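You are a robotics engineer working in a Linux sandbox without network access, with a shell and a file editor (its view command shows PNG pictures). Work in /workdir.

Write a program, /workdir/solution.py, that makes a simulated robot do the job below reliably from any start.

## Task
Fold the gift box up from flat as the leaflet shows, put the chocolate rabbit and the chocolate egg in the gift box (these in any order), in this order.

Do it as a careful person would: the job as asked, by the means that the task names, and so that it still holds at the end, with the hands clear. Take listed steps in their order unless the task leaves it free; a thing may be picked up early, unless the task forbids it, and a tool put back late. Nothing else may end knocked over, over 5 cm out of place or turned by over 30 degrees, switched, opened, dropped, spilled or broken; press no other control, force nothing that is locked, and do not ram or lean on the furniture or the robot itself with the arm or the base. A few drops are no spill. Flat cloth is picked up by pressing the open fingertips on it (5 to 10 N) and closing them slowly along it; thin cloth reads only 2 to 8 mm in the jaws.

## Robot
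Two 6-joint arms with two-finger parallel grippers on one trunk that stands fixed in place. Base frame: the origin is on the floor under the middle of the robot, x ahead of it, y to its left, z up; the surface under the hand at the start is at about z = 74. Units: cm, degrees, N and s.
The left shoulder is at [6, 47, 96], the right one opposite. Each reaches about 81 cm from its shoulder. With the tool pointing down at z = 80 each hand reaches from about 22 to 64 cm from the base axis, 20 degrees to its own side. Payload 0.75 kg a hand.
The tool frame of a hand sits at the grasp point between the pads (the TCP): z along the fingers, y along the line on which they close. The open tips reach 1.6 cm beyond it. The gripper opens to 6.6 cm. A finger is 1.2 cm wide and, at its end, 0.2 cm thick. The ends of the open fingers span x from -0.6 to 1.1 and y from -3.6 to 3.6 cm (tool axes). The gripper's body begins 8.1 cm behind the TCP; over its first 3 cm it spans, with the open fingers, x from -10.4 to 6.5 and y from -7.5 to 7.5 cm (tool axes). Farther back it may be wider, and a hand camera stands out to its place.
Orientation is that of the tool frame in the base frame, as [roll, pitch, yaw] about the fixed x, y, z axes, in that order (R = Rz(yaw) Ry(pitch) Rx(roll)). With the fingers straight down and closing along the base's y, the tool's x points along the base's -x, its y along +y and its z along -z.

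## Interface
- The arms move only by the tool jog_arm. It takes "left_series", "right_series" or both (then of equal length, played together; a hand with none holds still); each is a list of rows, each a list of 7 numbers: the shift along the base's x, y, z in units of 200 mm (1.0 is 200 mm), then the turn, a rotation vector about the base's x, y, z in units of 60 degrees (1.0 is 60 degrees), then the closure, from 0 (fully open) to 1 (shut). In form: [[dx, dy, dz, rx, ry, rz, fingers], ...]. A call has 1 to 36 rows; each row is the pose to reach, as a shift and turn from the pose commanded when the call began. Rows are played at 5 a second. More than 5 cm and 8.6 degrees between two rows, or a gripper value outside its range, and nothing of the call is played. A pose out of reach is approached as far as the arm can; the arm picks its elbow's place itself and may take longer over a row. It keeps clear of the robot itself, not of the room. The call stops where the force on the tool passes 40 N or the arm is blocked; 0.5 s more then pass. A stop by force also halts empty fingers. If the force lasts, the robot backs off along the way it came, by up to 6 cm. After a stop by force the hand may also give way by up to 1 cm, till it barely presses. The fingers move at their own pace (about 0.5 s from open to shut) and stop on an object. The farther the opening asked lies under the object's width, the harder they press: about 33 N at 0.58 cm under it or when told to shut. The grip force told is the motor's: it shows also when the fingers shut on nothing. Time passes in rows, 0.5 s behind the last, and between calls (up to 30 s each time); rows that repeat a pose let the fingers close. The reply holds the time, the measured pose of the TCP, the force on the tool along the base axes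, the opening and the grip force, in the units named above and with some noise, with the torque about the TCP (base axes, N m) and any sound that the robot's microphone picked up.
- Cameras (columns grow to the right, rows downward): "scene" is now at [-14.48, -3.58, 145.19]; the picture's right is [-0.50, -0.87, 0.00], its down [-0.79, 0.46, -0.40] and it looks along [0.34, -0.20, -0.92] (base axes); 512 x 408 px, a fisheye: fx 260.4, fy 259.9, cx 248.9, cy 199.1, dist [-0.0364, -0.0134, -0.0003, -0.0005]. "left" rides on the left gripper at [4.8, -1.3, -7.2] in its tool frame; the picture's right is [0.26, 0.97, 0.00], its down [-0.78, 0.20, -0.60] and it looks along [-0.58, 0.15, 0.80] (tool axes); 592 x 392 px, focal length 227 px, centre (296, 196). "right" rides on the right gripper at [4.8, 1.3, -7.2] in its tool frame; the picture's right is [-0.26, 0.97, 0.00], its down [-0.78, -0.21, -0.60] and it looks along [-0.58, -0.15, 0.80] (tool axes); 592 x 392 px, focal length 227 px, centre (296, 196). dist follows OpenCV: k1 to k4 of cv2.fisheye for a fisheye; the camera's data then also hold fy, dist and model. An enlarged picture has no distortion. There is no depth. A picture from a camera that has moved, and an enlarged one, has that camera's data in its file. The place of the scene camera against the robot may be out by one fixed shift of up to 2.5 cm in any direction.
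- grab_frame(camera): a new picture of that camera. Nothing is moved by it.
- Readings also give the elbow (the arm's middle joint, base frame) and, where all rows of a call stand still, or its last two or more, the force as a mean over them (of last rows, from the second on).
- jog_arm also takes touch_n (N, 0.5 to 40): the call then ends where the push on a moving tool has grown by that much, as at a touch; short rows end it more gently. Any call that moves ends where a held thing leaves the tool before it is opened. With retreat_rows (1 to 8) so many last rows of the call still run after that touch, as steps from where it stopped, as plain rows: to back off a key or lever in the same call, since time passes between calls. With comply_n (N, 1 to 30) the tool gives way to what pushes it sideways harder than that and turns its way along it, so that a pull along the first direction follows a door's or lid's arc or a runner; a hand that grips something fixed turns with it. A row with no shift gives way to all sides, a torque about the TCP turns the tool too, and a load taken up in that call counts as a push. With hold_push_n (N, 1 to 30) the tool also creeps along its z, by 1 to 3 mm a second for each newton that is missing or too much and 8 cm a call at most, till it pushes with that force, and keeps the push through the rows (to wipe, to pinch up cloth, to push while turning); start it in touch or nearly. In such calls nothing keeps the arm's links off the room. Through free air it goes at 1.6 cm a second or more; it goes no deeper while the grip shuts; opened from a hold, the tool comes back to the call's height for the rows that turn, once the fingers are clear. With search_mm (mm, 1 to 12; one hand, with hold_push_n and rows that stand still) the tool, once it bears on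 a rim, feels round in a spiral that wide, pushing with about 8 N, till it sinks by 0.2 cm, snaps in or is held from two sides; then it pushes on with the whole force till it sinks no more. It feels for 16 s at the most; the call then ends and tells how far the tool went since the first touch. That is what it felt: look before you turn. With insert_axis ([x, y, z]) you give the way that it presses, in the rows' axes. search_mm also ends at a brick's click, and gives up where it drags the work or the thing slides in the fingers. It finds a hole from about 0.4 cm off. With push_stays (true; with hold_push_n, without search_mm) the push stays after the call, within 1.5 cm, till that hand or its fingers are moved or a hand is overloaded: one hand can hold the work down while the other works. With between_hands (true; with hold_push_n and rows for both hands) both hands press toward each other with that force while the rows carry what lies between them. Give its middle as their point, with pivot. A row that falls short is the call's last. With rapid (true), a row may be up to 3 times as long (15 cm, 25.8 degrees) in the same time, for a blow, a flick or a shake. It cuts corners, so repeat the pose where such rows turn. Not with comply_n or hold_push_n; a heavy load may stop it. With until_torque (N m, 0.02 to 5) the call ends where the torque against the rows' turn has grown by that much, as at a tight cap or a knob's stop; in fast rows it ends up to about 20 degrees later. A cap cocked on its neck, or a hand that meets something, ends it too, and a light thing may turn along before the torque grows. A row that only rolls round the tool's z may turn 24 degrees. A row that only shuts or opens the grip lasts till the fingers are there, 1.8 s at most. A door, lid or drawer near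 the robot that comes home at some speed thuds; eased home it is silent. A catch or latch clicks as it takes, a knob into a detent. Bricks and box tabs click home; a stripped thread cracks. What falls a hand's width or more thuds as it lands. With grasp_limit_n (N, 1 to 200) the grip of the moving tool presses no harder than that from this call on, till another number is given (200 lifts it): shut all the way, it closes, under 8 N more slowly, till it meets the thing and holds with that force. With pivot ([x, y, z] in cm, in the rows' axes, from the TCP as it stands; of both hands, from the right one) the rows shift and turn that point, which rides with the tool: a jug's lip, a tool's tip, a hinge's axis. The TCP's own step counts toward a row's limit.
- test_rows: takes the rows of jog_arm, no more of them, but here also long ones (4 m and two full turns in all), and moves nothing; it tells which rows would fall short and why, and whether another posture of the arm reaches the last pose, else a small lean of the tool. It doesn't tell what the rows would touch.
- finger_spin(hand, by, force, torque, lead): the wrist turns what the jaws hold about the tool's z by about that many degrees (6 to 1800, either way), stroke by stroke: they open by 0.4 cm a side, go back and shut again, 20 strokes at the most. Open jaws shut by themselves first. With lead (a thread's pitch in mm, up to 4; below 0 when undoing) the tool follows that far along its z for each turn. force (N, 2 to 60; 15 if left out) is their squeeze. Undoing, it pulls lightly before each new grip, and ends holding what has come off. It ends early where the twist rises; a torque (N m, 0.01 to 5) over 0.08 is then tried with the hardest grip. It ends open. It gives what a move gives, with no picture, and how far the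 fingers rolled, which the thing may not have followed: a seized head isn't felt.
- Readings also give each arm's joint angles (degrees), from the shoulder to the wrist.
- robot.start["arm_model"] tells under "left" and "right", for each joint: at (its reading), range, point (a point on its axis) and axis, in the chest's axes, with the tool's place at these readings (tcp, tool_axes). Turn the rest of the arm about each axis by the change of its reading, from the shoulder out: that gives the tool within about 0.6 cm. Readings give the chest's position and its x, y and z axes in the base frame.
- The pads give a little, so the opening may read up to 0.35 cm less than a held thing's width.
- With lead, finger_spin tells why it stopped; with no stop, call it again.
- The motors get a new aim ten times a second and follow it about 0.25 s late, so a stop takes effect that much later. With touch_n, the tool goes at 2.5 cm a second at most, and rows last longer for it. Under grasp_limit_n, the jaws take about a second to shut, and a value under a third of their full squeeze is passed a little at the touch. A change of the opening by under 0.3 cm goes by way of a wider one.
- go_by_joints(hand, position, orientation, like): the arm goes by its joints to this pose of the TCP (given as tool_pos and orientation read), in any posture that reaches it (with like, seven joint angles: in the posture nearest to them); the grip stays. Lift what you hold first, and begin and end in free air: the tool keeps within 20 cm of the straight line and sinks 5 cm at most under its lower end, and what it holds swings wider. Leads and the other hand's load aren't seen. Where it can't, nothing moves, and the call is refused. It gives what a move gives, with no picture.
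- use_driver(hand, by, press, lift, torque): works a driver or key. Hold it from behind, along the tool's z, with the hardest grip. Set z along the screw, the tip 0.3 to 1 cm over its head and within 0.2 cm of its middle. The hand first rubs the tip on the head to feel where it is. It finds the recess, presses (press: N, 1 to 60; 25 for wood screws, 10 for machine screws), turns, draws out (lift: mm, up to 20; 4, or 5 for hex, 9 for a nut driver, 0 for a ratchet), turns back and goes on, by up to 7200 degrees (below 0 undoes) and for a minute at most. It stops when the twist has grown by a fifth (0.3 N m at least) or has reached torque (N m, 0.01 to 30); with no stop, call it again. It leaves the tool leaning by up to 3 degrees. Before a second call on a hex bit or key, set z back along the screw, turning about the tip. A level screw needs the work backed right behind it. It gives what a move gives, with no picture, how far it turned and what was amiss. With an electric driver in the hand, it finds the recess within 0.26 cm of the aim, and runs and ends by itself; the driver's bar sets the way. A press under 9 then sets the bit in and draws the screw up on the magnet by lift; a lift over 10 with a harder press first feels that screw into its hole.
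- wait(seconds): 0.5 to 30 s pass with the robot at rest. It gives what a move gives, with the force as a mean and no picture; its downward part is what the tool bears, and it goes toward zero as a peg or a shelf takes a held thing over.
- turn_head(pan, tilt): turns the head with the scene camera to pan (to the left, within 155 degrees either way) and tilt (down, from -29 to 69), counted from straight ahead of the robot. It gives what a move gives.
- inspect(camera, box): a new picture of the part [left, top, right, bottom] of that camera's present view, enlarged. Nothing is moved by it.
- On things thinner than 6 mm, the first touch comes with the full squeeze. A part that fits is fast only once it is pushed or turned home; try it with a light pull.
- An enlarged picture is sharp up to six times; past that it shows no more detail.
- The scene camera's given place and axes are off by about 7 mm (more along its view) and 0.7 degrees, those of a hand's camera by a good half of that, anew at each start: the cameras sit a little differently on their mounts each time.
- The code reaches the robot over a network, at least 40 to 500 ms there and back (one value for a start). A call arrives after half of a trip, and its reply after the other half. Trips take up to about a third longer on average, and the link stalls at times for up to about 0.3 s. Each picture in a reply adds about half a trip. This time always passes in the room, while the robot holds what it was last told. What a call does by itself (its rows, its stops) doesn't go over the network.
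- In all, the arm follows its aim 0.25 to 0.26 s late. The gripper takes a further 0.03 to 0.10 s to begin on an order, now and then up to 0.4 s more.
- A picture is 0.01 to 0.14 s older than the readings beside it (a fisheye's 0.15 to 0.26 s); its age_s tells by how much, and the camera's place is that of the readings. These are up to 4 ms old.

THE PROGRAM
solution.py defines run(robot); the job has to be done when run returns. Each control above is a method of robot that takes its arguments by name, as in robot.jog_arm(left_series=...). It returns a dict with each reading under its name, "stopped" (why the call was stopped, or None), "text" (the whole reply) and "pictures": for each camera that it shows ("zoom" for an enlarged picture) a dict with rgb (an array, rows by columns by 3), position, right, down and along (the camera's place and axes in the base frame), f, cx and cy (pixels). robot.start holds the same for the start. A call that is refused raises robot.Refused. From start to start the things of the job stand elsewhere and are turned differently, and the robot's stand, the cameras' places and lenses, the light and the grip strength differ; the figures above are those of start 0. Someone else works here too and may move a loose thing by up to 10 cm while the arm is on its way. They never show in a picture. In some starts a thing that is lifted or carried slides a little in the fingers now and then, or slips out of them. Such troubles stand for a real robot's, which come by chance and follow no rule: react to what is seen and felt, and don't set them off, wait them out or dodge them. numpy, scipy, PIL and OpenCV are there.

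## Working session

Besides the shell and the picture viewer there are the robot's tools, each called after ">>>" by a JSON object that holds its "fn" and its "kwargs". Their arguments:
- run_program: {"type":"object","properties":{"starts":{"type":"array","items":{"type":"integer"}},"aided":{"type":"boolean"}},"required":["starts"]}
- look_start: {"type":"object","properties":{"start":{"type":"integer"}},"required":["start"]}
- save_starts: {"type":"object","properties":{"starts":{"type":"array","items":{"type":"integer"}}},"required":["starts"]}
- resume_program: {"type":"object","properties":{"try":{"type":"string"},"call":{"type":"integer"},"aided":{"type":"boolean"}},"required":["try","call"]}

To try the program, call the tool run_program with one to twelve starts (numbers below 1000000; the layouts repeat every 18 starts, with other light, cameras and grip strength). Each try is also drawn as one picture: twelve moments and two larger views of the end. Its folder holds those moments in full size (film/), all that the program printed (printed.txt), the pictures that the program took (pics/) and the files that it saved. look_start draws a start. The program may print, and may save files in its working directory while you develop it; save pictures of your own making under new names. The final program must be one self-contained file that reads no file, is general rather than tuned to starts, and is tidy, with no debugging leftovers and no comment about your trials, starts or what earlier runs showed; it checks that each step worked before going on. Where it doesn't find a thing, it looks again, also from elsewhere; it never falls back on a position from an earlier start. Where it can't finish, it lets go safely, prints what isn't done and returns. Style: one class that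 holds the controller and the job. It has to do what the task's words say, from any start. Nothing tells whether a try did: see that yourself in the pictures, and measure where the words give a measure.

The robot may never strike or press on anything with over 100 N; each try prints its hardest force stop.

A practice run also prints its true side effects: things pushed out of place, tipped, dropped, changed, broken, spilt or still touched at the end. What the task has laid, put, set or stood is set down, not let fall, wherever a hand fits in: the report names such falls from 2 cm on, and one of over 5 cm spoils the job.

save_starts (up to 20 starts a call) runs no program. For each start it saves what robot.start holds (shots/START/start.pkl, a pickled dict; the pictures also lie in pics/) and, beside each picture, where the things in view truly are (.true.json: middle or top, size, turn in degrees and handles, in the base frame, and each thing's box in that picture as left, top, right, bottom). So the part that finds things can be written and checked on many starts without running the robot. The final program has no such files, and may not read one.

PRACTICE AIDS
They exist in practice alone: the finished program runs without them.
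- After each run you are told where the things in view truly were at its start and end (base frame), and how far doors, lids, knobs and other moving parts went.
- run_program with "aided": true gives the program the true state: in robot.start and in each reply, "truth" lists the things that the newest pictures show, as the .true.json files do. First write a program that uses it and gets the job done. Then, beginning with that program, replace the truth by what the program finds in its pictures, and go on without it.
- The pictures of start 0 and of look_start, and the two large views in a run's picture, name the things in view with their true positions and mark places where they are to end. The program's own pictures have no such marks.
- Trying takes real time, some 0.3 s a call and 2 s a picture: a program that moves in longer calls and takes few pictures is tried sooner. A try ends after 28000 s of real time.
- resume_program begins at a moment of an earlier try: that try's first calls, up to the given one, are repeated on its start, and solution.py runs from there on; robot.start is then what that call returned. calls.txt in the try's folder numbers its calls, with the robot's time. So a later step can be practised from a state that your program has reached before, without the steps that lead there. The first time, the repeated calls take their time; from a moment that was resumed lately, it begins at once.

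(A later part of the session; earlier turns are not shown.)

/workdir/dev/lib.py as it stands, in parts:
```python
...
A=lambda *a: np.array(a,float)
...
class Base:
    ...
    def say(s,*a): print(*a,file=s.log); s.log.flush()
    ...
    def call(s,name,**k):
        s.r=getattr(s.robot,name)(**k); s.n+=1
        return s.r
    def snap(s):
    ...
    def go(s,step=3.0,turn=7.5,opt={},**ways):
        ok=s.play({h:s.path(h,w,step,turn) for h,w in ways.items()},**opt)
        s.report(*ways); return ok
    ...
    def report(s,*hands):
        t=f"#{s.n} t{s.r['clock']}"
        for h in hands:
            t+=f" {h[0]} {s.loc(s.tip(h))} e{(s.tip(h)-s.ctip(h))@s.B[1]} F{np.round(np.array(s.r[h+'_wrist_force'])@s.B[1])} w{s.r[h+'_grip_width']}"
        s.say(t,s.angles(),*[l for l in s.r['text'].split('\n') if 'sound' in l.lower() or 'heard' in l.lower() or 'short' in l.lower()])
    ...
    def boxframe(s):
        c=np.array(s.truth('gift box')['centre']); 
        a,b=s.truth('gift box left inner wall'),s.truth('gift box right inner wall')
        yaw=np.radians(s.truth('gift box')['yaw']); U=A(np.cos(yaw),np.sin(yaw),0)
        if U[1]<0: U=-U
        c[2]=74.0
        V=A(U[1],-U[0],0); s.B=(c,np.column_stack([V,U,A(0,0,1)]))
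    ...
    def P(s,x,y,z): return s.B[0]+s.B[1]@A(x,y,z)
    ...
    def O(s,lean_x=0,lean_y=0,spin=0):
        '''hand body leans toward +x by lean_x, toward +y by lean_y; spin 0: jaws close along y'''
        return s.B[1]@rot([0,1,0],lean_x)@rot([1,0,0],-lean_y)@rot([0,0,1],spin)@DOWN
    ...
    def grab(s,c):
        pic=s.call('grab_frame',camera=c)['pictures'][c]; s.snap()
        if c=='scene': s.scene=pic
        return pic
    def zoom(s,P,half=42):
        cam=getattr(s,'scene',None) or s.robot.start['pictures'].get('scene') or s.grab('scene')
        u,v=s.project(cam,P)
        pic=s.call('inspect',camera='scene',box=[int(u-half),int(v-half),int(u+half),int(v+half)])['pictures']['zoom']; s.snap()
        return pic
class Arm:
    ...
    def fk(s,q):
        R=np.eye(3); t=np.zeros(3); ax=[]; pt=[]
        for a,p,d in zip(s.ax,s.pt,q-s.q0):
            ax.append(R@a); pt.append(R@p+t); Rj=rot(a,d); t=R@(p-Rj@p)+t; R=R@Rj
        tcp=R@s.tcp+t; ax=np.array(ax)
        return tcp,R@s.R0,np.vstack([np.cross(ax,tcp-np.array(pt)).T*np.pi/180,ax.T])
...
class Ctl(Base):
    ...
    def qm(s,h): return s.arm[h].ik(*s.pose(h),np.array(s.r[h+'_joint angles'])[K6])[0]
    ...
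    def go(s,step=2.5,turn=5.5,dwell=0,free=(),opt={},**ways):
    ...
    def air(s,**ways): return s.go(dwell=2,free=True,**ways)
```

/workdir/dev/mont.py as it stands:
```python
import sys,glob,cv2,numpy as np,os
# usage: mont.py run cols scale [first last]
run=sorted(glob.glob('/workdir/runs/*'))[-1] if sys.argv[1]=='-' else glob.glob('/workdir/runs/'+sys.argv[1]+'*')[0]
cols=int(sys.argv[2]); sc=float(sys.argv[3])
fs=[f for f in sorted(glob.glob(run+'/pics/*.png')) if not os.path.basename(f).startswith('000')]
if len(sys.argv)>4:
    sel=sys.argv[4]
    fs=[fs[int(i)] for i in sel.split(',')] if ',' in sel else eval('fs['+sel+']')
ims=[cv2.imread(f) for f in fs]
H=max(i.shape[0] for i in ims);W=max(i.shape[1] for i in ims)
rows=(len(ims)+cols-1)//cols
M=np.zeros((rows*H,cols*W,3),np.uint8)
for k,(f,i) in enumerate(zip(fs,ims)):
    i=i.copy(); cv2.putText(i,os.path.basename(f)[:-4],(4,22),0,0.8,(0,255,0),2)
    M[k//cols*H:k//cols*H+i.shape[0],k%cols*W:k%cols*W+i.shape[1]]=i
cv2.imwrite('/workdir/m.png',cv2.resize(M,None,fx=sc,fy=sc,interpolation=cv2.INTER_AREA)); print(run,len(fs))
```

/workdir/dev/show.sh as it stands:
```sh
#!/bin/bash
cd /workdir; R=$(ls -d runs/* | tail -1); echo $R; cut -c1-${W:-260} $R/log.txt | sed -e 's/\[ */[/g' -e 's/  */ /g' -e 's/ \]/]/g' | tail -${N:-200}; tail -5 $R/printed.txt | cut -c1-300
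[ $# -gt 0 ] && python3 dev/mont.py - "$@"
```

```bash
cd /workdir; dev/show.sh 3 0.7 1:
```

```text
runs/006_start0
#3 t8.4 l [-12.05 1.14 4.09] e[-0.05 0.14 0.09] F[3. -4. 6.] w6.63 r [1.82 -0.1 3.84] e[-0.18 -0.1 -0.16] F[-5. -5. 4.] w0.0 box[39.7, -4.1, 74.1]-96.0,0
#4 t9.9 l [-12.12 1.24 1.37] e[-0.12 0.24 -0.13] F[-2. 3. 6.] w6.63 r [1.91 0.2 1.69] e[-0.09 0.2 0.19] F[-10. -12. 8.] w0.0 box[39.7, -4.1, 74.1]-96.0,0
{'left': array([0.03, 0.3 , -0.31, -0.17, 0.11, 0.48]), 'right': array([-0.09, 0.12, -0.37, -0.43, 0.13, 0.4])}
#5 t11.8 l [-11.89 0.86 0.1] e[0.11 -0.14 0.4] F[-10. 18. 13.] w6.63 r [2.45 0.83 0.62] e[0.45 0.83 1.62] F[-12. -14. 18.] w0.0 box[40.1, -3.5, 74.1]-96.0,0
#6 t13.3 l [-11.38 0.54 0.1] e[-0.38 -0.46 0.4] F[-17. 17. 14.] w6.63 box[40.1, -3.5, 74.1]-96.0,0
#7 t14.4 l [-10.99 0.48 0.1] e[-0.49 -0.52 0.4] F[-15. 12. 9.] w6.63 box[40.1, -3.5, 74.1]-96.0,0
#8 t15.8 l [-10.58 0.44 0.1] e[-0.58 -0.56 0.4] F[-16. 14. 11.] w6.63 box[40.1, -3.5, 74.1]-96.0,0
#10 t17.8 l [-10.54 0.64 0.12] e[-0.5 -0.36 -0.12] F[8. -16. -8.] w6.63 box[40.2, -3.4, 74.1]-96.0,0
#11 t18.9 l [-10.51 0.93 0.09] e[-0.5 -0.07 -0.49] F[3. -10. -10.] w6.63 box[40.3, -3.4, 74.1]-96.0,0
#12 t20.3 l [-10.48 1.18 0.15] e[-0.52 0.18 -0.77] F[2. -7. -9.] w6.63 box[40.3, -3.4, 74.1]-96.0,0
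#14 t22.0 l [-9.95 1.03 0.83] e[-0.05 0.03 -0.42] F[-2. 2. -10.] w6.63 box[40.3, -3.4, 74.1]-96.0,0
#15 t23.5 l [-9.74 1.12 1.34] e[0.02 0.12 -0.39] F[-1. -0. -9.] w6.63 box[40.3, -3.4, 74.1]-96.0,0
#16 t24.9 l [-9.5 1.13 1.87] e[0.03 0.13 -0.48] F[-2. 1. -10.] w6.63 box[40.3, -3.4, 74.1]-96.0,0
#18 t26.7 l [-9.12 1.21 2.61] e[0.02 0.21 -0.44] F[-2. -0. -9.] w6.63 box[40.3, -3.4, 74.1]-96.0,0
#19 t28.0 l [-8.68 1.11 3.24] e[-0.02 0.11 -0.41] F[-2. 1. -10.] w6.63 box[40.3, -3.4, 74.1]-96.0,0
#20 t29.3 l [-8.22 1.21 3.69] e[-0.12 0.21 -0.46] F[-6. 6. -9.] w6.63 box[40.4, -3.3, 74.1]-96.0,0
#21 t30.6 l [-7.62 1.21 4.06] e[-0.14 0.21 -0.44] F[-16. 19. 2.] w6.63 box[40.5, -3.3, 74.1]-96.0,0
/workdir/runs/006_start0 5
```

View /workdir/m.png

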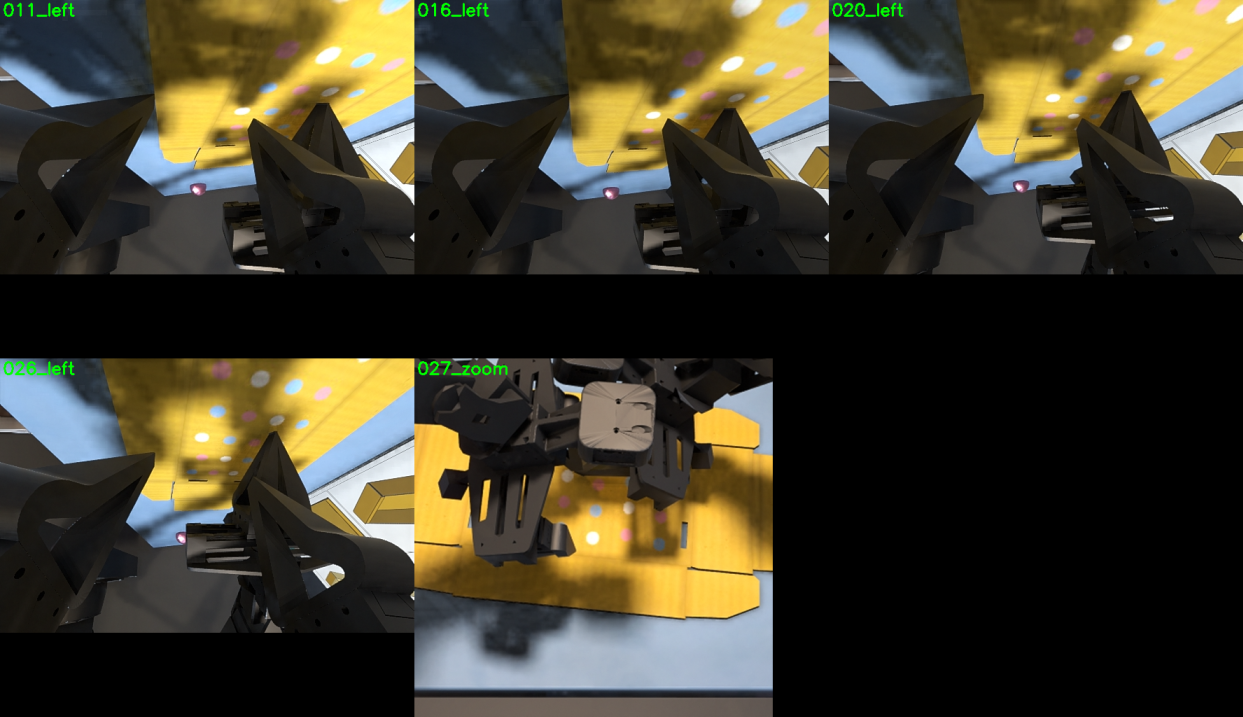

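```bash
cd /workdir; cat > dev/e4.py <<'EOF'
def run(robot):
    s=Ctl(robot,('006',8)); P=s.P; O=s.O
    def jl():
        for h in('left','right'):
            J=s.arm[h].fk(s.qd[h])[2]; s.say('    ',h,'dq',s.qm(h)-s.qd[h],'st',s.st[h],'Jz',J[2]*.573,'M',s.r[h+'_moment'])
    s.call('inspect',camera='left',box=[170,90,270,180]); jl()
    for x in (-9.5,-9,-8.5):
        s.go(step=.5,left=[(P(x,1,-0.2),)])
    jl()
    s.call('inspect',camera='left',box=[170,90,270,180])
    for z in (0.2,0.6,1.0,1.4,1.8,2.4,3.0):
        s.go(step=.5,left=[(P(-8.5,1,z),)])
        if z in(1.0,1.8): s.call('inspect',camera='left',box=[170,90,270,180])
    s.grab('left')
EOF
cat dev/lib.py dev/e4.py > solution.py; cat runs/006_start0/calls.txt | head -10
```

```text
1 1.7 s turn_head
2 2.0 s grab_frame
3 8.4 s jog_arm
4 9.9 s jog_arm
5 11.8 s jog_arm
6 13.3 s jog_arm
7 14.4 s jog_arm
8 15.8 s jog_arm
9 16.3 s grab_frame
10 17.8 s jog_arm
```

>>> {"fn": "resume_program", "kwargs": {"try": "006_start0", "call": 8, "aided": true}}

```text
start 0: the program crashed; ended at 16 s after 1 calls; force stops 0; side effects: favour is still touched; favour front is still touched; picture: runs/007_start0/film.png
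truly, at the start (base frame, cm): gift box middle [39.7, -4.1, 74.1], turned -96.0 degrees; chocolate rabbit middle [58.6, 19.6, 77.9], turned 77.0 degrees; gift box inside top [40.1, -4.1, 74.3], turned -96.0 degrees; chocolate egg middle [34.7, -43.0, 75.5], turned 110.0 degrees; gift box left front ear middle [32.5, 8.4, 74.1], turned to 0.0 degrees (shut 90.0, open 0.0); gift box left wall top middle [41.2, 10.3, 74.1], turned to 0.0 degrees (shut 90.0, open 0.0); gift box left outer wall middle [40.9, 7.6, 74.1], turned to 0.0 degrees (shut 90.0, open 0.0); gift box left inner wall middle [41.5, 13.0, 74.1], turned to 0.0 degrees (shut 90.0, open 0.0); gift box right inner wall middle [37.8, -21.1, 74.1], turned to 0.0 degrees (shut 90.0, open 0.0); gift box right wall top middle [38.1, -18.5, 74.1], turned to 0.0 degrees (shut 90.0, open 0.0); gift box front wall middle [31.1, -3.2, 74.1], turned to 0.0 degrees (shut 90.0, open 0.0); gift box right back ear middle [46.8, -16.6, 74.1], turned to 0.0 degrees (shut 90.0, open 0.0); gift box left back ear middle [49.3, 6.7, 74.1], turned to 0.0 degrees (shut 90.0, open 0.0); gift box right outer wall middle [38.4, -15.7, 74.1], turned to 0.0 degrees (shut 90.0, open 0.0); gift box right front ear middle [30.0, -14.8, 74.1], turned to 0.0 degrees (shut 90.0, open 0.0); gift box back wall middle [48.2, -5.0, 74.1], turned to -0.0 degrees (shut 90.0, open 0.0)
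truly, at the end (base frame, cm): gift box middle [40.2, -3.5, 74.1], turned -96.0 degrees; chocolate rabbit middle [58.6, 19.6, 77.9], turned 77.0 degrees; gift box inside top [40.6, -3.5, 74.3], turned -96.0 degrees; chocolate egg middle [34.7, -43.0, 75.5], turned 110.0 degrees; gift box front wall middle [31.6, -2.6, 74.1], turned to -0.0 degrees (shut 90.0, open 0.0); gift box back wall middle [48.7, -4.4, 74.1], turned to 0.0 degrees (shut 90.0, open 0.0); gift box right outer wall middle [38.9, -15.1, 74.2], turned to 0.0 degrees (shut 90.0, open 0.0); gift box right front ear middle [30.5, -14.2, 74.1], turned to 0.0 degrees (shut 90.0, open 0.0); gift box left front ear middle [33.0, 9.1, 74.1], turned to 0.0 degrees (shut 90.0, open 0.0); gift box left outer wall middle [41.4, 8.2, 74.2], turned to 0.0 degrees (shut 90.0, open 0.0); gift box right back ear middle [47.3, -16.0, 74.2], turned to 0.0 degrees (shut 90.0, open 0.0); gift box left back ear middle [49.8, 7.3, 74.2], turned to 0.0 degrees (shut 90.0, open 0.0); gift box right wall top middle [38.6, -17.9, 74.2], turned to -0.0 degrees (shut 90.0, open 0.0); gift box left wall top middle [41.7, 11.0, 74.2], turned to -0.0 degrees (shut 90.0, open 0.0); gift box right inner wall middle [38.3, -20.5, 74.2], turned to -0.0 degrees (shut 90.0, open 0.0); gift box left inner wall middle [42.0, 13.6, 74.2], turned to -0.0 degrees (shut 90.0, open 0.0)
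truly, parts that move: gift box left front ear turns from 90 (shut) to 0 (open) degrees: 0 at the start, 0 to 0 on the way, 0 at the end; gift box left wall top turns from 90 (shut) to 0 (open) degrees: 0 at the start, 0 to 0 on the way, -0 at the end; gift box left outer wall turns from 90 (shut) to 0 (open) degrees: 0 at the start, 0 to 0 on the way, 0 at the end; gift box left inner wall turns from 90 (shut) to 0 (open) degrees: 0 at the start, 0 to 0 on the way, -0 at the end; gift box right inner wall turns from 90 (shut) to 0 (open) degrees: 0 at the start, 0 to 0 on the way, -0 at the end; gift box right wall top turns from 90 (shut) to 0 (open) degrees: 0 at the start, 0 to 0 on the way, -0 at the end; gift box front wall turns from 90 (shut) to 0 (open) degrees: 0 at the start, 0 to 0 on the way, -0 at the end; gift box right back ear turns from 90 (shut) to 0 (open) degrees: 0 at the start, 0 to 0 on the way, 0 at the end
Traceback (most recent call last):
  File "solution.py", line 171, in run
    s.call('inspect',camera='left',box=[170,90,270,180]); jl()
                                                          ~~^^
  File "solution.py", line 170, in jl
    J=s.arm[h].fk(s.qd[h])[2]; s.say('    ',h,'dq',s.qm(h)-s.qd[h],'st',s.st[h],'Jz',J[2]*.573,'M',s.r[h+'_moment'])
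                                                   ~~~~^^^
  File "solution.py", line 143, in qm
    def qm(s,h): return s.arm[h].ik(*s.pose(h),np.array(s.r[h+'_joint angles'])[K6])[0]
                                     ~~~~~~^^^
  File "solution.py", line 19, in pose
    return np.array(s.r[h+'_tool_pos']),Rot.from_euler('xyz',s.r[h+'_orientation'],degrees=True).as_matrix()
                    ~~~^^^^^^^^^^^^^^^
KeyError: 'left_tool_pos'
```

```bash
cd /workdir; dev/show.sh 3 0.7
```

```text
runs/007_start0
                                     ~~~~~~^^^
  File "solution.py", line 19, in pose
    return np.array(s.r[h+'_tool_pos']),Rot.from_euler('xyz',s.r[h+'_orientation'],degrees=True).as_matrix()
                    ~~~^^^^^^^^^^^^^^^
KeyError: 'left_tool_pos'
/workdir/runs/007_start0 1
```

View /workdir/m.png

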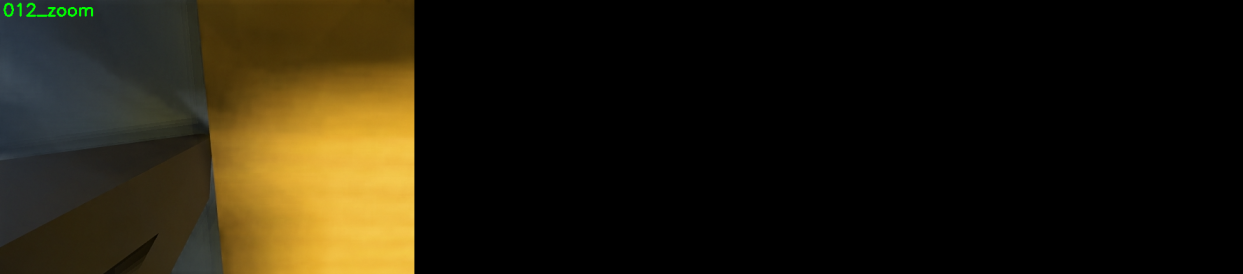

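```bash
cd /workdir; python3 - <<'EOF'
s=open('dev/lib.py').read()
s=s.replace("s.r=getattr(s.robot,name)(**k); s.n+=1\n        return s.r","r=getattr(s.robot,name)(**k); s.r={**s.r,**r}; s.n+=1\n        return r")
open('dev/lib.py','w').write(s)
EOF
cat dev/lib.py dev/e4.py > solution.py
```

```text
(no output)
```

>>> {"fn": "resume_program", "kwargs": {"try": "006_start0", "call": 8, "aided": true}}

```text
start 0: the program ran to its end; ended at 31 s after 15 calls; force stops 0; side effects: favour is still touched; picture: runs/008_start0/film.png
truly, at the start (base frame, cm): gift box middle [39.7, -4.1, 74.1], turned -96.0 degrees; chocolate rabbit middle [58.6, 19.6, 77.9], turned 77.0 degrees; gift box inside top [40.1, -4.1, 74.3], turned -96.0 degrees; chocolate egg middle [34.7, -43.0, 75.5], turned 110.0 degrees; gift box left front ear middle [32.5, 8.4, 74.1], turned to 0.0 degrees (shut 90.0, open 0.0); gift box left wall top middle [41.2, 10.3, 74.1], turned to 0.0 degrees (shut 90.0, open 0.0); gift box left outer wall middle [40.9, 7.6, 74.1], turned to 0.0 degrees (shut 90.0, open 0.0); gift box left inner wall middle [41.5, 13.0, 74.1], turned to 0.0 degrees (shut 90.0, open 0.0); gift box right inner wall middle [37.8, -21.1, 74.1], turned to 0.0 degrees (shut 90.0, open 0.0); gift box right wall top middle [38.1, -18.5, 74.1], turned to 0.0 degrees (shut 90.0, open 0.0); gift box front wall middle [31.1, -3.2, 74.1], turned to 0.0 degrees (shut 90.0, open 0.0); gift box right back ear middle [46.8, -16.6, 74.1], turned to 0.0 degrees (shut 90.0, open 0.0); gift box left back ear middle [49.3, 6.7, 74.1], turned to 0.0 degrees (shut 90.0, open 0.0); gift box right outer wall middle [38.4, -15.7, 74.1], turned to 0.0 degrees (shut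 90.0, open 0.0); gift box right front ear middle [30.0, -14.8, 74.1], turned to 0.0 degrees (shut 90.0, open 0.0); gift box back wall middle [48.2, -5.0, 74.1], turned to -0.0 degrees (shut 90.0, open 0.0)
truly, at the end (base frame, cm): gift box middle [41.2, -3.5, 74.1], turned -96.0 degrees; chocolate rabbit middle [58.6, 19.6, 77.9], turned 77.0 degrees; gift box inside top [41.6, -3.6, 74.3], turned -96.0 degrees; chocolate egg middle [34.7, -43.0, 75.5], turned 110.0 degrees; gift box front wall middle [32.7, -2.6, 74.2], turned to 0.7 degrees (shut 90.0, open 0.0); gift box back wall middle [49.7, -4.5, 74.2], turned to 0.3 degrees (shut 90.0, open 0.0); gift box right outer wall middle [39.9, -15.2, 74.2], turned to 0.4 degrees (shut 90.0, open 0.0); gift box left front ear middle [34.1, 9.0, 74.2], turned to 0.1 degrees (shut 90.0, open 0.0); gift box left outer wall middle [42.4, 8.2, 74.2], turned to 0.3 degrees (shut 90.0, open 0.0); gift box right front ear middle [31.5, -14.2, 74.2], turned to 0.0 degrees (shut 90.0, open 0.0); gift box right back ear middle [48.3, -16.1, 74.2], turned to 0.0 degrees (shut 90.0, open 0.0); gift box right wall top middle [39.6, -17.9, 74.2], turned to 0.0 degrees (shut 90.0, open 0.0); gift box right inner wall middle [39.3, -20.6, 74.2], turned to -0.0 degrees (shut 90.0, open 0.0); gift box left inner wall middle [43.0, 13.5, 74.2], turned to -0.0 degrees (shut 90.0, open 0.0); leaflet middle [69.3, -11.6, 87.3], turned -99.0 degrees
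truly, parts that move: gift box left front ear turns from 90 (shut) to 0 (open) degrees: 0 at the start, 0 to 0.1 on the way, 0.1 at the end; gift box left wall top turns from 90 (shut) to 0 (open) degrees: 0 at the start, 0 to 0 on the way, 0 at the end; gift box left outer wall turns from 90 (shut) to 0 (open) degrees: 0 at the start, 0 to 0.7 on the way, 0.3 at the end; gift box left inner wall turns from 90 (shut) to 0 (open) degrees: 0 at the start, 0 to 0 on the way, -0 at the end; gift box right inner wall turns from 90 (shut) to 0 (open) degrees: 0 at the start, 0 to 0 on the way, -0 at the end; gift box right wall top turns from 90 (shut) to 0 (open) degrees: 0 at the start, 0 to 0 on the way, 0 at the end; gift box front wall turns from 90 (shut) to 0 (open) degrees: 0 at the start, 0 to 1 on the way, 0.7 at the end; gift box right back ear turns from 90 (shut) to 0 (open) degrees: 0 at the start, 0 to 0 on the way, 0 at the end
```

```bash
cd /workdir; dev/show.sh 3 0.7
```

```text
runs/008_start0
 left dq [0.69 -0.4 0.16 1.22 -0.23 -0.42] st [-1. 1. -1. 1. 1. -1.] Jz [-0. -0.56 -0.31 0.01 -0.09 0.] M [-0.15, 0.08, -0.02]
 right dq [0.1 -1.08 -1.22 -0.63 0.66 1.05] st [1. 1. -1. 1. -1. -1.] Jz [0. -0.55 -0.29 0.05 -0. 0.] M [-0.11, 0.25, 0.24]
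#10 t17.4 l [-10.44 0.39 0.1] e[-0.94 -0.61 0.3] F[-19. 17. 12.] w6.63 box[40.3, -3.5, 74.1]-96.0,0
#11 t18.8 l [-10.19 0.25 0.11] e[-1.19 -0.75 0.31] F[-21. 15. 12.] w6.63 box[40.5, -3.5, 74.1]-95.0,0 LOW=0
#12 t19.9 l [-9.86 0.11 0.09] e[-1.36 -0.89 0.29] F[-22. 16. 13.] w6.63 box[40.8, -3.6, 74.1]-95.0,0 LOW=1
 left dq [1.42 -0.3 0.02 1.44 0.42 -0.29] st [-1. 1. -1. 1. 1. -1.] Jz [-0. -0.57 -0.32 0.01 -0.09 0.] M [-0.01, 0.28, 0.07]
 right dq [-0.19 -0.95 -1.51 -0.67 0.25 0.99] st [1. 1. -1. 1. -1. -1.] Jz [0. -0.55 -0.29 0.05 -0. 0.] M [0.01, 0.23, 0.19]
#14 t21.6 l [-9.75 0.16 0.11] e[-1.25 -0.84 -0.09] F[-5. -6. -9.] w6.63 box[41.0, -3.6, 74.1]-95.0,0 LOW=0
#15 t22.7 l [-9.62 0.34 0.1] e[-1.12 -0.66 -0.5] F[2. -17. -11.] w6.63 box[41.1, -3.6, 74.1]-96.0,0
#16 t23.8 l [-9.54 0.63 0.25] e[-1.04 -0.37 -0.75] F[3. -12. -11.] w6.63 box[41.2, -3.5, 74.1]-96.0,0 FW=1
#18 t25.6 l [-8.58 1.14 0.91] e[-0.08 0.14 -0.49] F[10. -12. -9.] w6.63 box[41.2, -3.5, 74.1]-96.0,0 FW=1
#19 t26.8 l [-8.54 1.16 1.29] e[-0.04 0.16 -0.51] F[11. -15. -11.] w6.63 box[41.2, -3.5, 74.1]-96.0,0 FW=1
#21 t28.6 l [-8.59 1.24 1.83] e[-0.09 0.24 -0.57] F[8. -10. -10.] w6.63 box[41.2, -3.5, 74.1]-96.0,0 FW=1
#22 t30.0 l [-8.69 1.36 2.25] e[-0.19 0.36 -0.75] F[1. -3. -10.] w6.63 box[41.2, -3.5, 74.1]-96.0,0 FW=1
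/workdir/runs/008_start0 5
```

View /workdir/m.png

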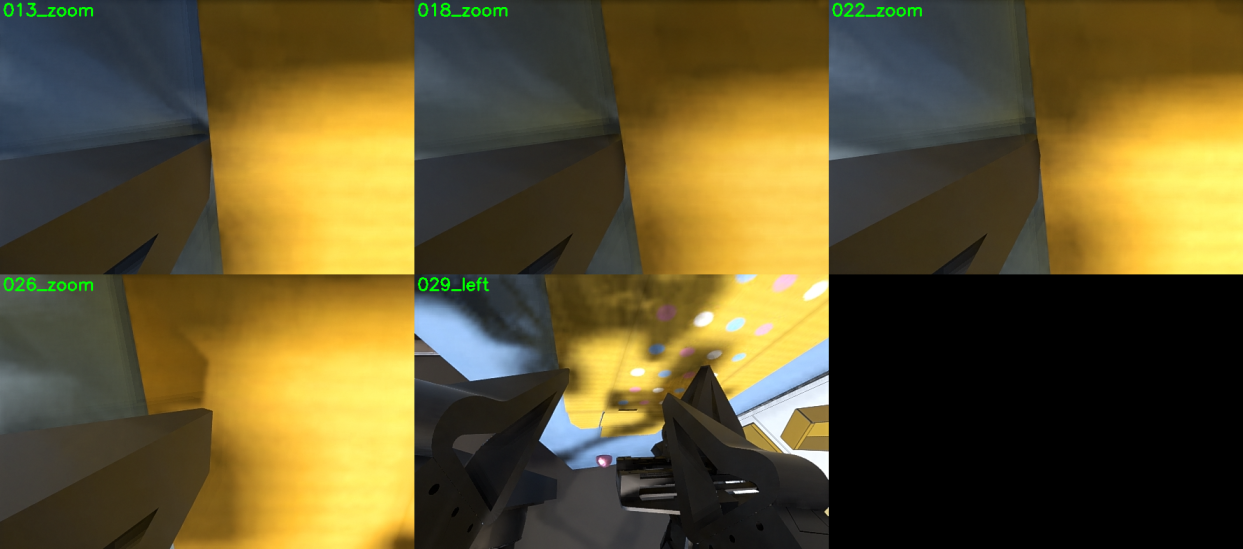

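```bash
cd /workdir
cat > dev/e5.py <<'EOF'
def run(robot):
    s=Ctl(robot); P=s.P; O=s.O
    s.call('turn_head',pan=0,tilt=55); s.grab('scene'); s.boxframe()
    s.off['left']=A(0,3.3,1.6); s.off['right']=A(0.6,0,1.6)
    s.air(left=[(P(0,21.5,12),O(0,10,0),0),(P(0,21.5,4),)],right=[(P(0,-3,12),O(0,-30,90),1),(P(0,-3,4),)])
    s.air(left=[(P(0,21.5,1.5),)],right=[(P(0,-3,1.5),)])
    s.go(step=.5,left=[(P(0,21.5,-0.2),)],right=[(P(-0.4,-3.6,-1.2),)])
    for y in (20,19,18):
        s.go(step=.5,left=[(P(0,y,-0.2),)])
    s.grab('left')
    s.go(step=1,left=[(P(0,18,2.5),)]); s.grab('left'); s.zoom(P(0,15,2),40)
    s.go(step=1,left=[(P(0,18,5),)]); s.grab('left'); s.zoom(P(0,15,2),40)
    s.go(step=1,left=[(P(0,23,6),)]); s.zoom(P(0,15,2),40)
EOF
cat dev/lib.py dev/e5.py > solution.py
```

```text
(no output)
```

>>> {"fn": "run_program", "kwargs": {"starts": [0], "aided": true}}

```text
start 0: the program ran to its end; ended at 25 s after 17 calls; force stops 0; side effects: favour is still touched; picture: runs/009_start0/film.png
truly, at the start (base frame, cm): gift box middle [39.7, -4.1, 74.1], turned -96.0 degrees; chocolate rabbit middle [58.6, 19.6, 77.9], turned 77.0 degrees; gift box inside top [40.1, -4.1, 74.3], turned -96.0 degrees; chocolate egg middle [34.7, -43.0, 75.5], turned 110.0 degrees; gift box left front ear middle [32.5, 8.4, 74.1], turned to 0.0 degrees (shut 90.0, open 0.0); gift box left wall top middle [41.2, 10.3, 74.1], turned to 0.0 degrees (shut 90.0, open 0.0); gift box left outer wall middle [40.9, 7.6, 74.1], turned to 0.0 degrees (shut 90.0, open 0.0); gift box left inner wall middle [41.5, 13.0, 74.1], turned to 0.0 degrees (shut 90.0, open 0.0); gift box right inner wall middle [37.8, -21.1, 74.1], turned to 0.0 degrees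 (shut 90.0, open 0.0); gift box right wall top middle [38.1, -18.5, 74.1], turned to 0.0 degrees (shut 90.0, open 0.0); gift box front wall middle [31.1, -3.2, 74.1], turned to 0.0 degrees (shut 90.0, open 0.0); gift box right back ear middle [46.8, -16.6, 74.1], turned to 0.0 degrees (shut 90.0, open 0.0); gift box left back ear middle [49.3, 6.7, 74.1], turned to 0.0 degrees (shut 90.0, open 0.0); gift box right outer wall middle [38.4, -15.7, 74.1], turned to 0.0 degrees (shut 90.0, open 0.0); gift box right front ear middle [30.0, -14.8, 74.1], turned to 0.0 degrees (shut 90.0, open 0.0); gift box back wall middle [48.2, -5.0, 74.1], turned to -0.0 degrees (shut 90.0, open 0.0)
truly, at the end (base frame, cm): gift box middle [40.0, -3.9, 74.1], turned -96.0 degrees; chocolate rabbit middle [58.6, 19.6, 77.9], turned 77.0 degrees; gift box inside top [40.4, -3.9, 74.3], turned -96.0 degrees; chocolate egg middle [34.7, -43.0, 75.5], turned 110.0 degrees; gift box left inner wall middle [41.8, 13.2, 74.2], turned to -0.2 degrees (shut 90.0, open 0.0); gift box right outer wall middle [38.7, -15.5, 74.2], turned to 0.0 degrees (shut 90.0, open 0.0); gift box front wall middle [31.5, -2.9, 74.1], turned to 0.0 degrees (shut 90.0, open 0.0); gift box left wall top middle [41.6, 10.5, 74.2], turned to -0.4 degrees (shut 90.0, open 0.0); gift box back wall middle [48.5, -4.8, 74.2], turned to 0.2 degrees (shut 90.0, open 0.0); gift box left outer wall middle [41.3, 7.8, 74.2], turned to 0.3 degrees (shut 90.0, open 0.0); gift box right front ear middle [30.3, -14.6, 74.2], turned to 0.0 degrees (shut 90.0, open 0.0); gift box right back ear middle [47.1, -16.4, 74.2], turned to 0.0 degrees (shut 90.0, open 0.0); gift box left front ear middle [32.9, 8.7, 74.2], turned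 to 0.0 degrees (shut 90.0, open 0.0); gift box right inner wall middle [38.1, -20.9, 74.2], turned to -0.0 degrees (shut 90.0, open 0.0); gift box left back ear middle [49.6, 6.8, 74.2], turned to 0.0 degrees (shut 90.0, open 0.0); leaflet middle [69.3, -11.6, 87.3], turned -99.0 degrees
truly, parts that move: gift box left front ear turns from 90 (shut) to 0 (open) degrees: 0 at the start, 0 to 0 on the way, 0 at the end; gift box left wall top turns from 90 (shut) to 0 (open) degrees: 0 at the start, -0.4 to 9.3 on the way, -0.4 at the end; gift box left outer wall turns from 90 (shut) to 0 (open) degrees: 0 at the start, 0 to 3.6 on the way, 0.3 at the end; gift box left inner wall turns from 90 (shut) to 0 (open) degrees: 0 at the start, -0.2 to 8.9 on the way, -0.2 at the end; gift box right inner wall turns from 90 (shut) to 0 (open) degrees: 0 at the start, 0 to 0 on the way, -0 at the end; gift box right wall top turns from 90 (shut) to 0 (open) degrees: 0 at the start, 0 to 0 on the way, -0 at the end; gift box front wall turns from 90 (shut) to 0 (open) degrees: 0 at the start, 0 to 0 on the way, 0 at the end; gift box right back ear turns from 90 (shut) to 0 (open) degrees: 0 at the start, 0 to 0 on the way, 0 at the end
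```

```bash
cd /workdir; dev/show.sh 3 0.7 1:
```

```text
runs/009_start0
#3 t7.8 l [-0.07 21.62 3.93] e[-0.07 0.12 -0.07] F[2. -2. 5.] w6.63 r [-0.13 -2.96 3.97] e[-0.13 0.04 -0.03] F[4. 4. 5.] w0.0 box[39.7, -4.1, 74.1]-96.0,0
#4 t9.4 l [0.04 21.54 1.65] e[0.04 0.04 0.15] F[3. -2. 6.] w6.63 r [-0.21 -2.99 1.45] e[-0.21 0.01 -0.05] F[-1. -2. 6.] w0.0 box[39.7, -4.1, 74.1]-96.0,0
#5 t11.6 l [-0.08 21.55 -0.03] e[-0.08 0.05 0.17] F[-3. 1. 12.] w6.63 r [-0.03 -2.85 0.55] e[0.37 0.75 1.75] F[-1. 1. 20.] w0.0 box[39.9, -3.8, 74.1]-96.0,0
#6 t13.2 l [0.29 20.29 -0.04] e[0.29 0.29 0.16] F[-14. 12. 5.] w6.63 box[39.9, -3.8, 74.1]-96.0,0
#7 t14.5 l [0.34 19.59 -0.04] e[0.34 0.59 0.16] F[-15. 16. 7.] w6.63 box[39.9, -3.8, 74.1]-96.0,0
#8 t16.0 l [0.44 19.53 -0.04] e[0.44 1.53 0.16] F[-21. 27. 13.] w6.64 box[39.9, -3.8, 74.1]-96.0,0
#10 t18.1 l [0.43 19.25 2.06] e[0.43 1.25 -0.44] F[-1. 11. -8.] w6.63 box[40.0, -3.9, 74.1]-96.0,0 LIW=8 LOW=4 LWT=9
#13 t20.8 l [-0.01 17.94 4.7] e[-0.01 -0.06 -0.3] F[-1. 1. -10.] w6.63 box[40.0, -3.9, 74.1]-96.0,0
#16 t24.1 l [-0.01 22.88 5.75] e[-0.01 -0.12 -0.25] F[17. -11. -6.] w6.63 box[40.0, -3.9, 74.1]-96.0,0
/workdir/runs/009_start0 6
```

View /workdir/m.png

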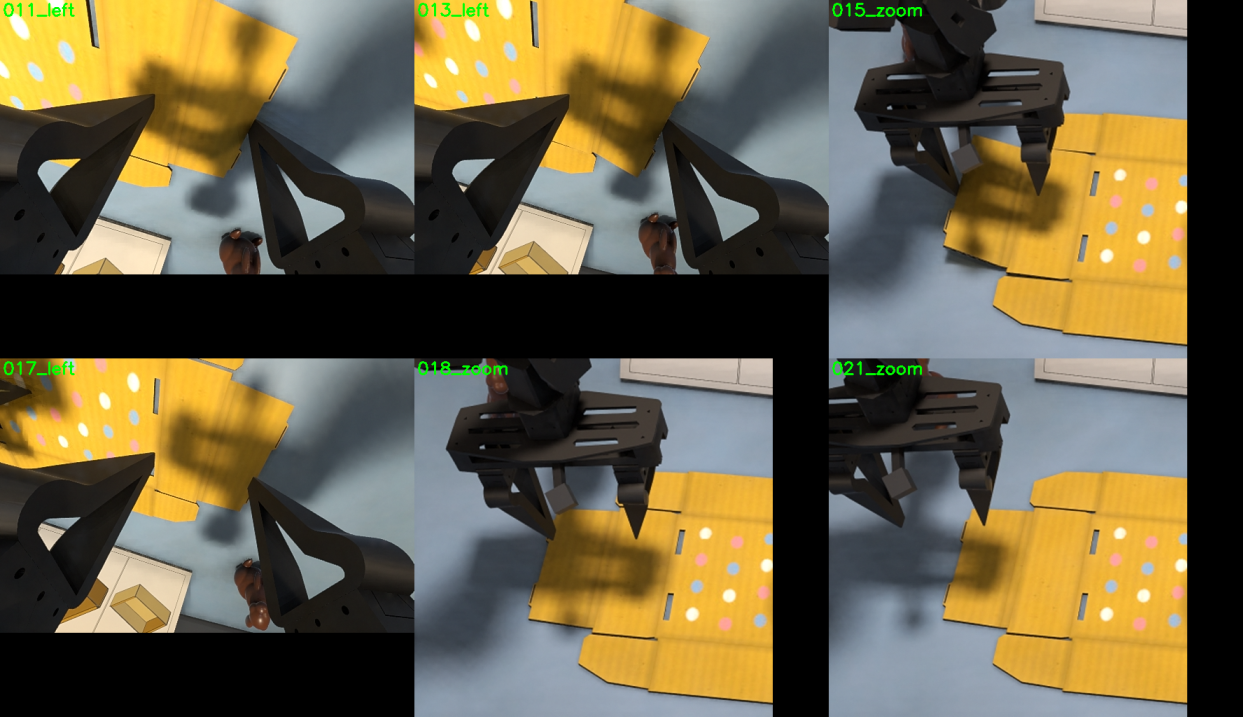

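```bash
cd /workdir; cat > dev/e5.py <<'EOF'
def run(robot):
    s=Ctl(robot,('009',8)); P=s.P; O=s.O
    for y,z in ((17.5,2.5),(16,4.5),(14,6),(12,6.5),(10,6.5),(8,6.5)):
        s.go(step=1,left=[(P(0,y,z),)])
    s.zoom(P(0,10,2),40)
    s.go(step=1,left=[(P(0,10,12),)]); s.zoom(P(0,10,2),40)
    s.call('wait',seconds=5); s.report()
    s.off['left']=A(0.6,-3.3,1.6)
    s.air(left=[(P(-12,2,12),O(-8,25,-90),0),(P(-12,2,4),)])
    s.air(left=[(P(-12,2,1.5),)])
    s.go(step=.5,left=[(P(-12,2,-0.2),)])
    s.go(step=.5,left=[(P(-10,1.5,-0.2),),(P(-7.8,1.5,-0.2),)],right=[(P(-1.4,-3.6,-1.6),)])
    for x,z in ((-7.8,2),(-7.5,3.5),(-6.5,4.3),(-5.5,4),(-4.5,3.5),(-3.5,3)):
        s.go(step=1,left=[(P(x,1.5,z),)])
    s.grab('left')
    s.go(step=1,left=[(P(-9,1.5,4),),(P(-10,1.5,9),)]); s.zoom(P(0,2,2),45)
    s.call('wait',seconds=5); s.report()
EOF
cat dev/lib.py dev/e5.py > solution.py
```

```text
(no output)
```

>>> {"fn": "resume_program", "kwargs": {"try": "009_start0", "call": 8, "aided": true}}

```text
start 0: the program ran to its end; ended at 65 s after 24 calls; force stops 1, the hardest at 40 N; side effects: none; picture: runs/010_start0/film.png
truly, at the start (base frame, cm): gift box middle [39.7, -4.1, 74.1], turned -96.0 degrees; chocolate rabbit middle [58.6, 19.6, 77.9], turned 77.0 degrees; gift box inside top [40.1, -4.1, 74.3], turned -96.0 degrees; chocolate egg middle [34.7, -43.0, 75.5], turned 110.0 degrees; gift box left front ear middle [32.5, 8.4, 74.1], turned to 0.0 degrees (shut 90.0, open 0.0); gift box left wall top middle [41.2, 10.3, 74.1], turned to 0.0 degrees (shut 90.0, open 0.0); gift box left outer wall middle [40.9, 7.6, 74.1], turned to 0.0 degrees (shut 90.0, open 0.0); gift box left inner wall middle [41.5, 13.0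, 74.1], turned to 0.0 degrees (shut 90.0, open 0.0); gift box right inner wall middle [37.8, -21.1, 74.1], turned to 0.0 degrees (shut 90.0, open 0.0); gift box right wall top middle [38.1, -18.5, 74.1], turned to 0.0 degrees (shut 90.0, open 0.0); gift box front wall middle [31.1, -3.2, 74.1], turned to 0.0 degrees (shut 90.0, open 0.0); gift box right back ear middle [46.8, -16.6, 74.1], turned to 0.0 degrees (shut 90.0, open 0.0); gift box left back ear middle [49.3, 6.7, 74.1], turned to 0.0 degrees (shut 90.0, open 0.0); gift box right outer wall middle [38.4, -15.7, 74.1], turned to 0.0 degrees (shut 90.0, open 0.0); gift box right front ear middle [30.0, -14.8, 74.1], turned to 0.0 degrees (shut 90.0, open 0.0); gift box back wall middle [48.2, -5.0, 74.1], turned to -0.0 degrees (shut 90.0, open 0.0)
truly, at the end (base frame, cm): gift box middle [40.2, -3.9, 74.1], turned -97.0 degrees; chocolate rabbit middle [58.6, 19.6, 77.9], turned 77.0 degrees; gift box inside top [40.6, -4.0, 74.3], turned -97.0 degrees; chocolate egg middle [34.7, -43.0, 75.5], turned 110.0 degrees; gift box front wall middle [31.7, -3.0, 74.2], turned to 0.1 degrees (shut 90.0, open 0.0); gift box right outer wall middle [38.9, -15.6, 74.2], turned to 0.1 degrees (shut 90.0, open 0.0); gift box back wall middle [48.7, -4.9, 74.2], turned to 0.0 degrees (shut 90.0, open 0.0); gift box right front ear middle [30.5, -14.6, 74.2], turned to 0.0 degrees (shut 90.0, open 0.0); gift box right wall top middle [38.6, -18.3, 74.2], turned to -0.0 degrees (shut 90.0, open 0.0); gift box right back ear middle [47.2, -16.5, 74.2], turned to 0.0 degrees (shut 90.0, open 0.0); gift box right inner wall middle [38.2, -21.0, 74.2], turned to -0.0 degrees (shut 90.0, open 0.0); gift box left outer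 wall middle [41.5, 7.7, 74.2], turned to 0.2 degrees (shut 90.0, open 0.0); gift box left front ear middle [33.2, 8.6, 74.2], turned to -0.0 degrees (shut 90.0, open 0.0); gift box left wall top middle [41.9, 10.5, 74.2], turned to -0.7 degrees (shut 90.0, open 0.0); gift box left back ear middle [49.9, 6.7, 74.2], turned to -0.0 degrees (shut 90.0, open 0.0); gift box left inner wall middle [42.1, 13.0, 75.0], turned to 20.8 degrees (shut 90.0, open 0.0)
truly, parts that move: gift box left front ear turns from 90 (shut) to 0 (open) degrees: 0 at the start, 0 to 0 on the way, -0 at the end; gift box left wall top turns from 90 (shut) to 0 (open) degrees: 0 at the start, -0.8 to 11.1 on the way, -0.7 at the end; gift box left outer wall turns from 90 (shut) to 0 (open) degrees: 0 at the start, 0 to 0.2 on the way, 0.2 at the end; gift box left inner wall turns from 90 (shut) to 0 (open) degrees: 0 at the start, 0 to 20.8 on the way, 20.8 at the end; gift box right inner wall turns from 90 (shut) to 0 (open) degrees: 0 at the start, 0 to 0 on the way, -0 at the end; gift box right wall top turns from 90 (shut) to 0 (open) degrees: 0 at the start, 0 to 0 on the way, -0 at the end; gift box front wall turns from 90 (shut) to 0 (open) degrees: 0 at the start, 0 to 0.1 on the way, 0.1 at the end; gift box right back ear turns from 90 (shut) to 0 (open) degrees: 0 at the start, 0 to 0 on the way, 0 at the end
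```

```bash
cd /workdir; dev/show.sh 4 0.55
```

```text
runs/010_start0
#9 t17.2 l [0.41 19.22 1.81] e[0.41 1.72 -0.69] F[-4. 14. -8.] w6.63 box[39.9, -3.9, 74.1]-96.0,0 LIW=11 LWT=11
#10 t18.7 l [0.2 16.15 4.56] e[0.2 0.15 0.06] F[-4. 3. -8.] w6.63 box[40.0, -3.9, 74.1]-96.0,0 LIW=21 LWT=-1
#11 t20.2 l [0.09 13.85 5.99] e[0.09 -0.15 -0.01] F[-16. 13. 2.] w6.63 box[40.0, -3.9, 74.1]-96.0,0 LIW=21 LWT=-1
#12 t21.9 l [0.05 11.87 6.61] e[0.05 -0.13 0.11] F[-15. 16. 1.] w6.63 box[40.0, -3.9, 74.1]-96.0,0 LIW=21 LWT=-1
#13 t23.3 l [0. 9.89 6.73] e[0. -0.11 0.23] F[-17. 17. 1.] w6.63 box[40.0, -3.9, 74.1]-96.0,0 LIW=21 LWT=-1
STOP stopped in row 2 (left hand): the force on the tool passed its limit at 40 N (the readings are from after the stop) (hand on the other arm); the commanded pose is now the measured one
#14 t25.1 l [1.12 9.39 6.89] e[1.12 1.39 0.39] F[7. -7. 2.] w6.63 box[40.3, -4.1, 74.1]-97.0,0 LIW=21 LWT=-1
#16 t27.9 l [0.26 9.7 13.04] e[0.26 -0.3 1.04] F[19. -19. -2.] w6.63 box[40.3, -4.1, 74.1]-96.0,0 LIW=21 LWT=-1
#18 t34.4 box[40.3, -4.1, 74.1]-96.0,0 LIW=21 LWT=-1
#19 t40.2 l [-11.91 1.59 5.57] e[0.09 -0.41 1.57] F[3. -3. 6.] w6.63 box[40.3, -4.1, 74.1]-96.0,0 LIW=21 LWT=-1
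#20 t41.7 l [-12.23 1.73 2.79] e[-0.23 -0.27 1.29] F[4. -3. 6.] w6.63 box[40.3, -4.1, 74.1]-96.0,0 LIW=21 LWT=-1
#21 t43.4 l [-12.28 1.81 0.43] e[-0.28 -0.19 0.63] F[-10. 11. 6.] w6.63 box[40.3, -4.1, 74.1]-96.0,0 LIW=21 LWT=-1
#22 t46.3 l [-7.72 1.39 0.52] e[0.08 -0.11 0.72] F[-12. 13. 5.] w6.63 r [-0.44 -2.57 0.91] e[0.96 1.03 2.51] F[11. 11. -9.] w0.0 box[40.2, -3.9, 74.1]-97.0,0 LIW=21 LWT=-1
#23 t47.8 l [-7.78 1.55 1.99] e[0.02 0.05 -0.01] F[12. -13. -9.] w6.63 box[40.2, -3.9, 74.1]-97.0,0 LIW=21 LWT=-1
#24 t49.1 l [-7.46 1.26 3.6] e[0.04 -0.24 0.1] F[-3. 2. -10.] w6.63 box[40.2, -3.9, 74.1]-97.0,0 LIW=21 LWT=-1
#25 t50.4 l [-6.54 1.34 4.4] e[-0.04 -0.16 0.1] F[-12. 13. 0.] w6.63 box[40.2, -3.9, 74.1]-97.0,0 LIW=21 LWT=-1
#26 t51.7 l [-5.44 1.26 4.57] e[0.06 -0.24 0.57] F[-15. 14. 2.] w6.63 box[40.2, -3.9, 74.1]-97.0,0 LIW=21 LWT=-1
#27 t53.1 l [-4.5 1.26 4.07] e[0. -0.24 0.57] F[-15. 15. 3.] w6.63 box[40.2, -3.9, 74.1]-97.0,0 LIW=21 LWT=-1
#28 t54.4 l [-3.41 1.26 3.7] e[0.09 -0.24 0.7] F[-16. 15. 4.] w6.63 box[40.2, -3.9, 74.1]-97.0,0 LIW=21 LWT=-1
#30 t58.4 l [-10. 1.42 9.02] e[-0. -0.08 0.02] F[6. -6. -8.] w6.63 box[40.2, -3.9, 74.1]-97.0,0 LIW=21 LWT=-1
#32 t64.9 box[40.2, -3.9, 74.1]-97.0,0 LIW=21 LWT=-1
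/workdir/runs/010_start0 4
```

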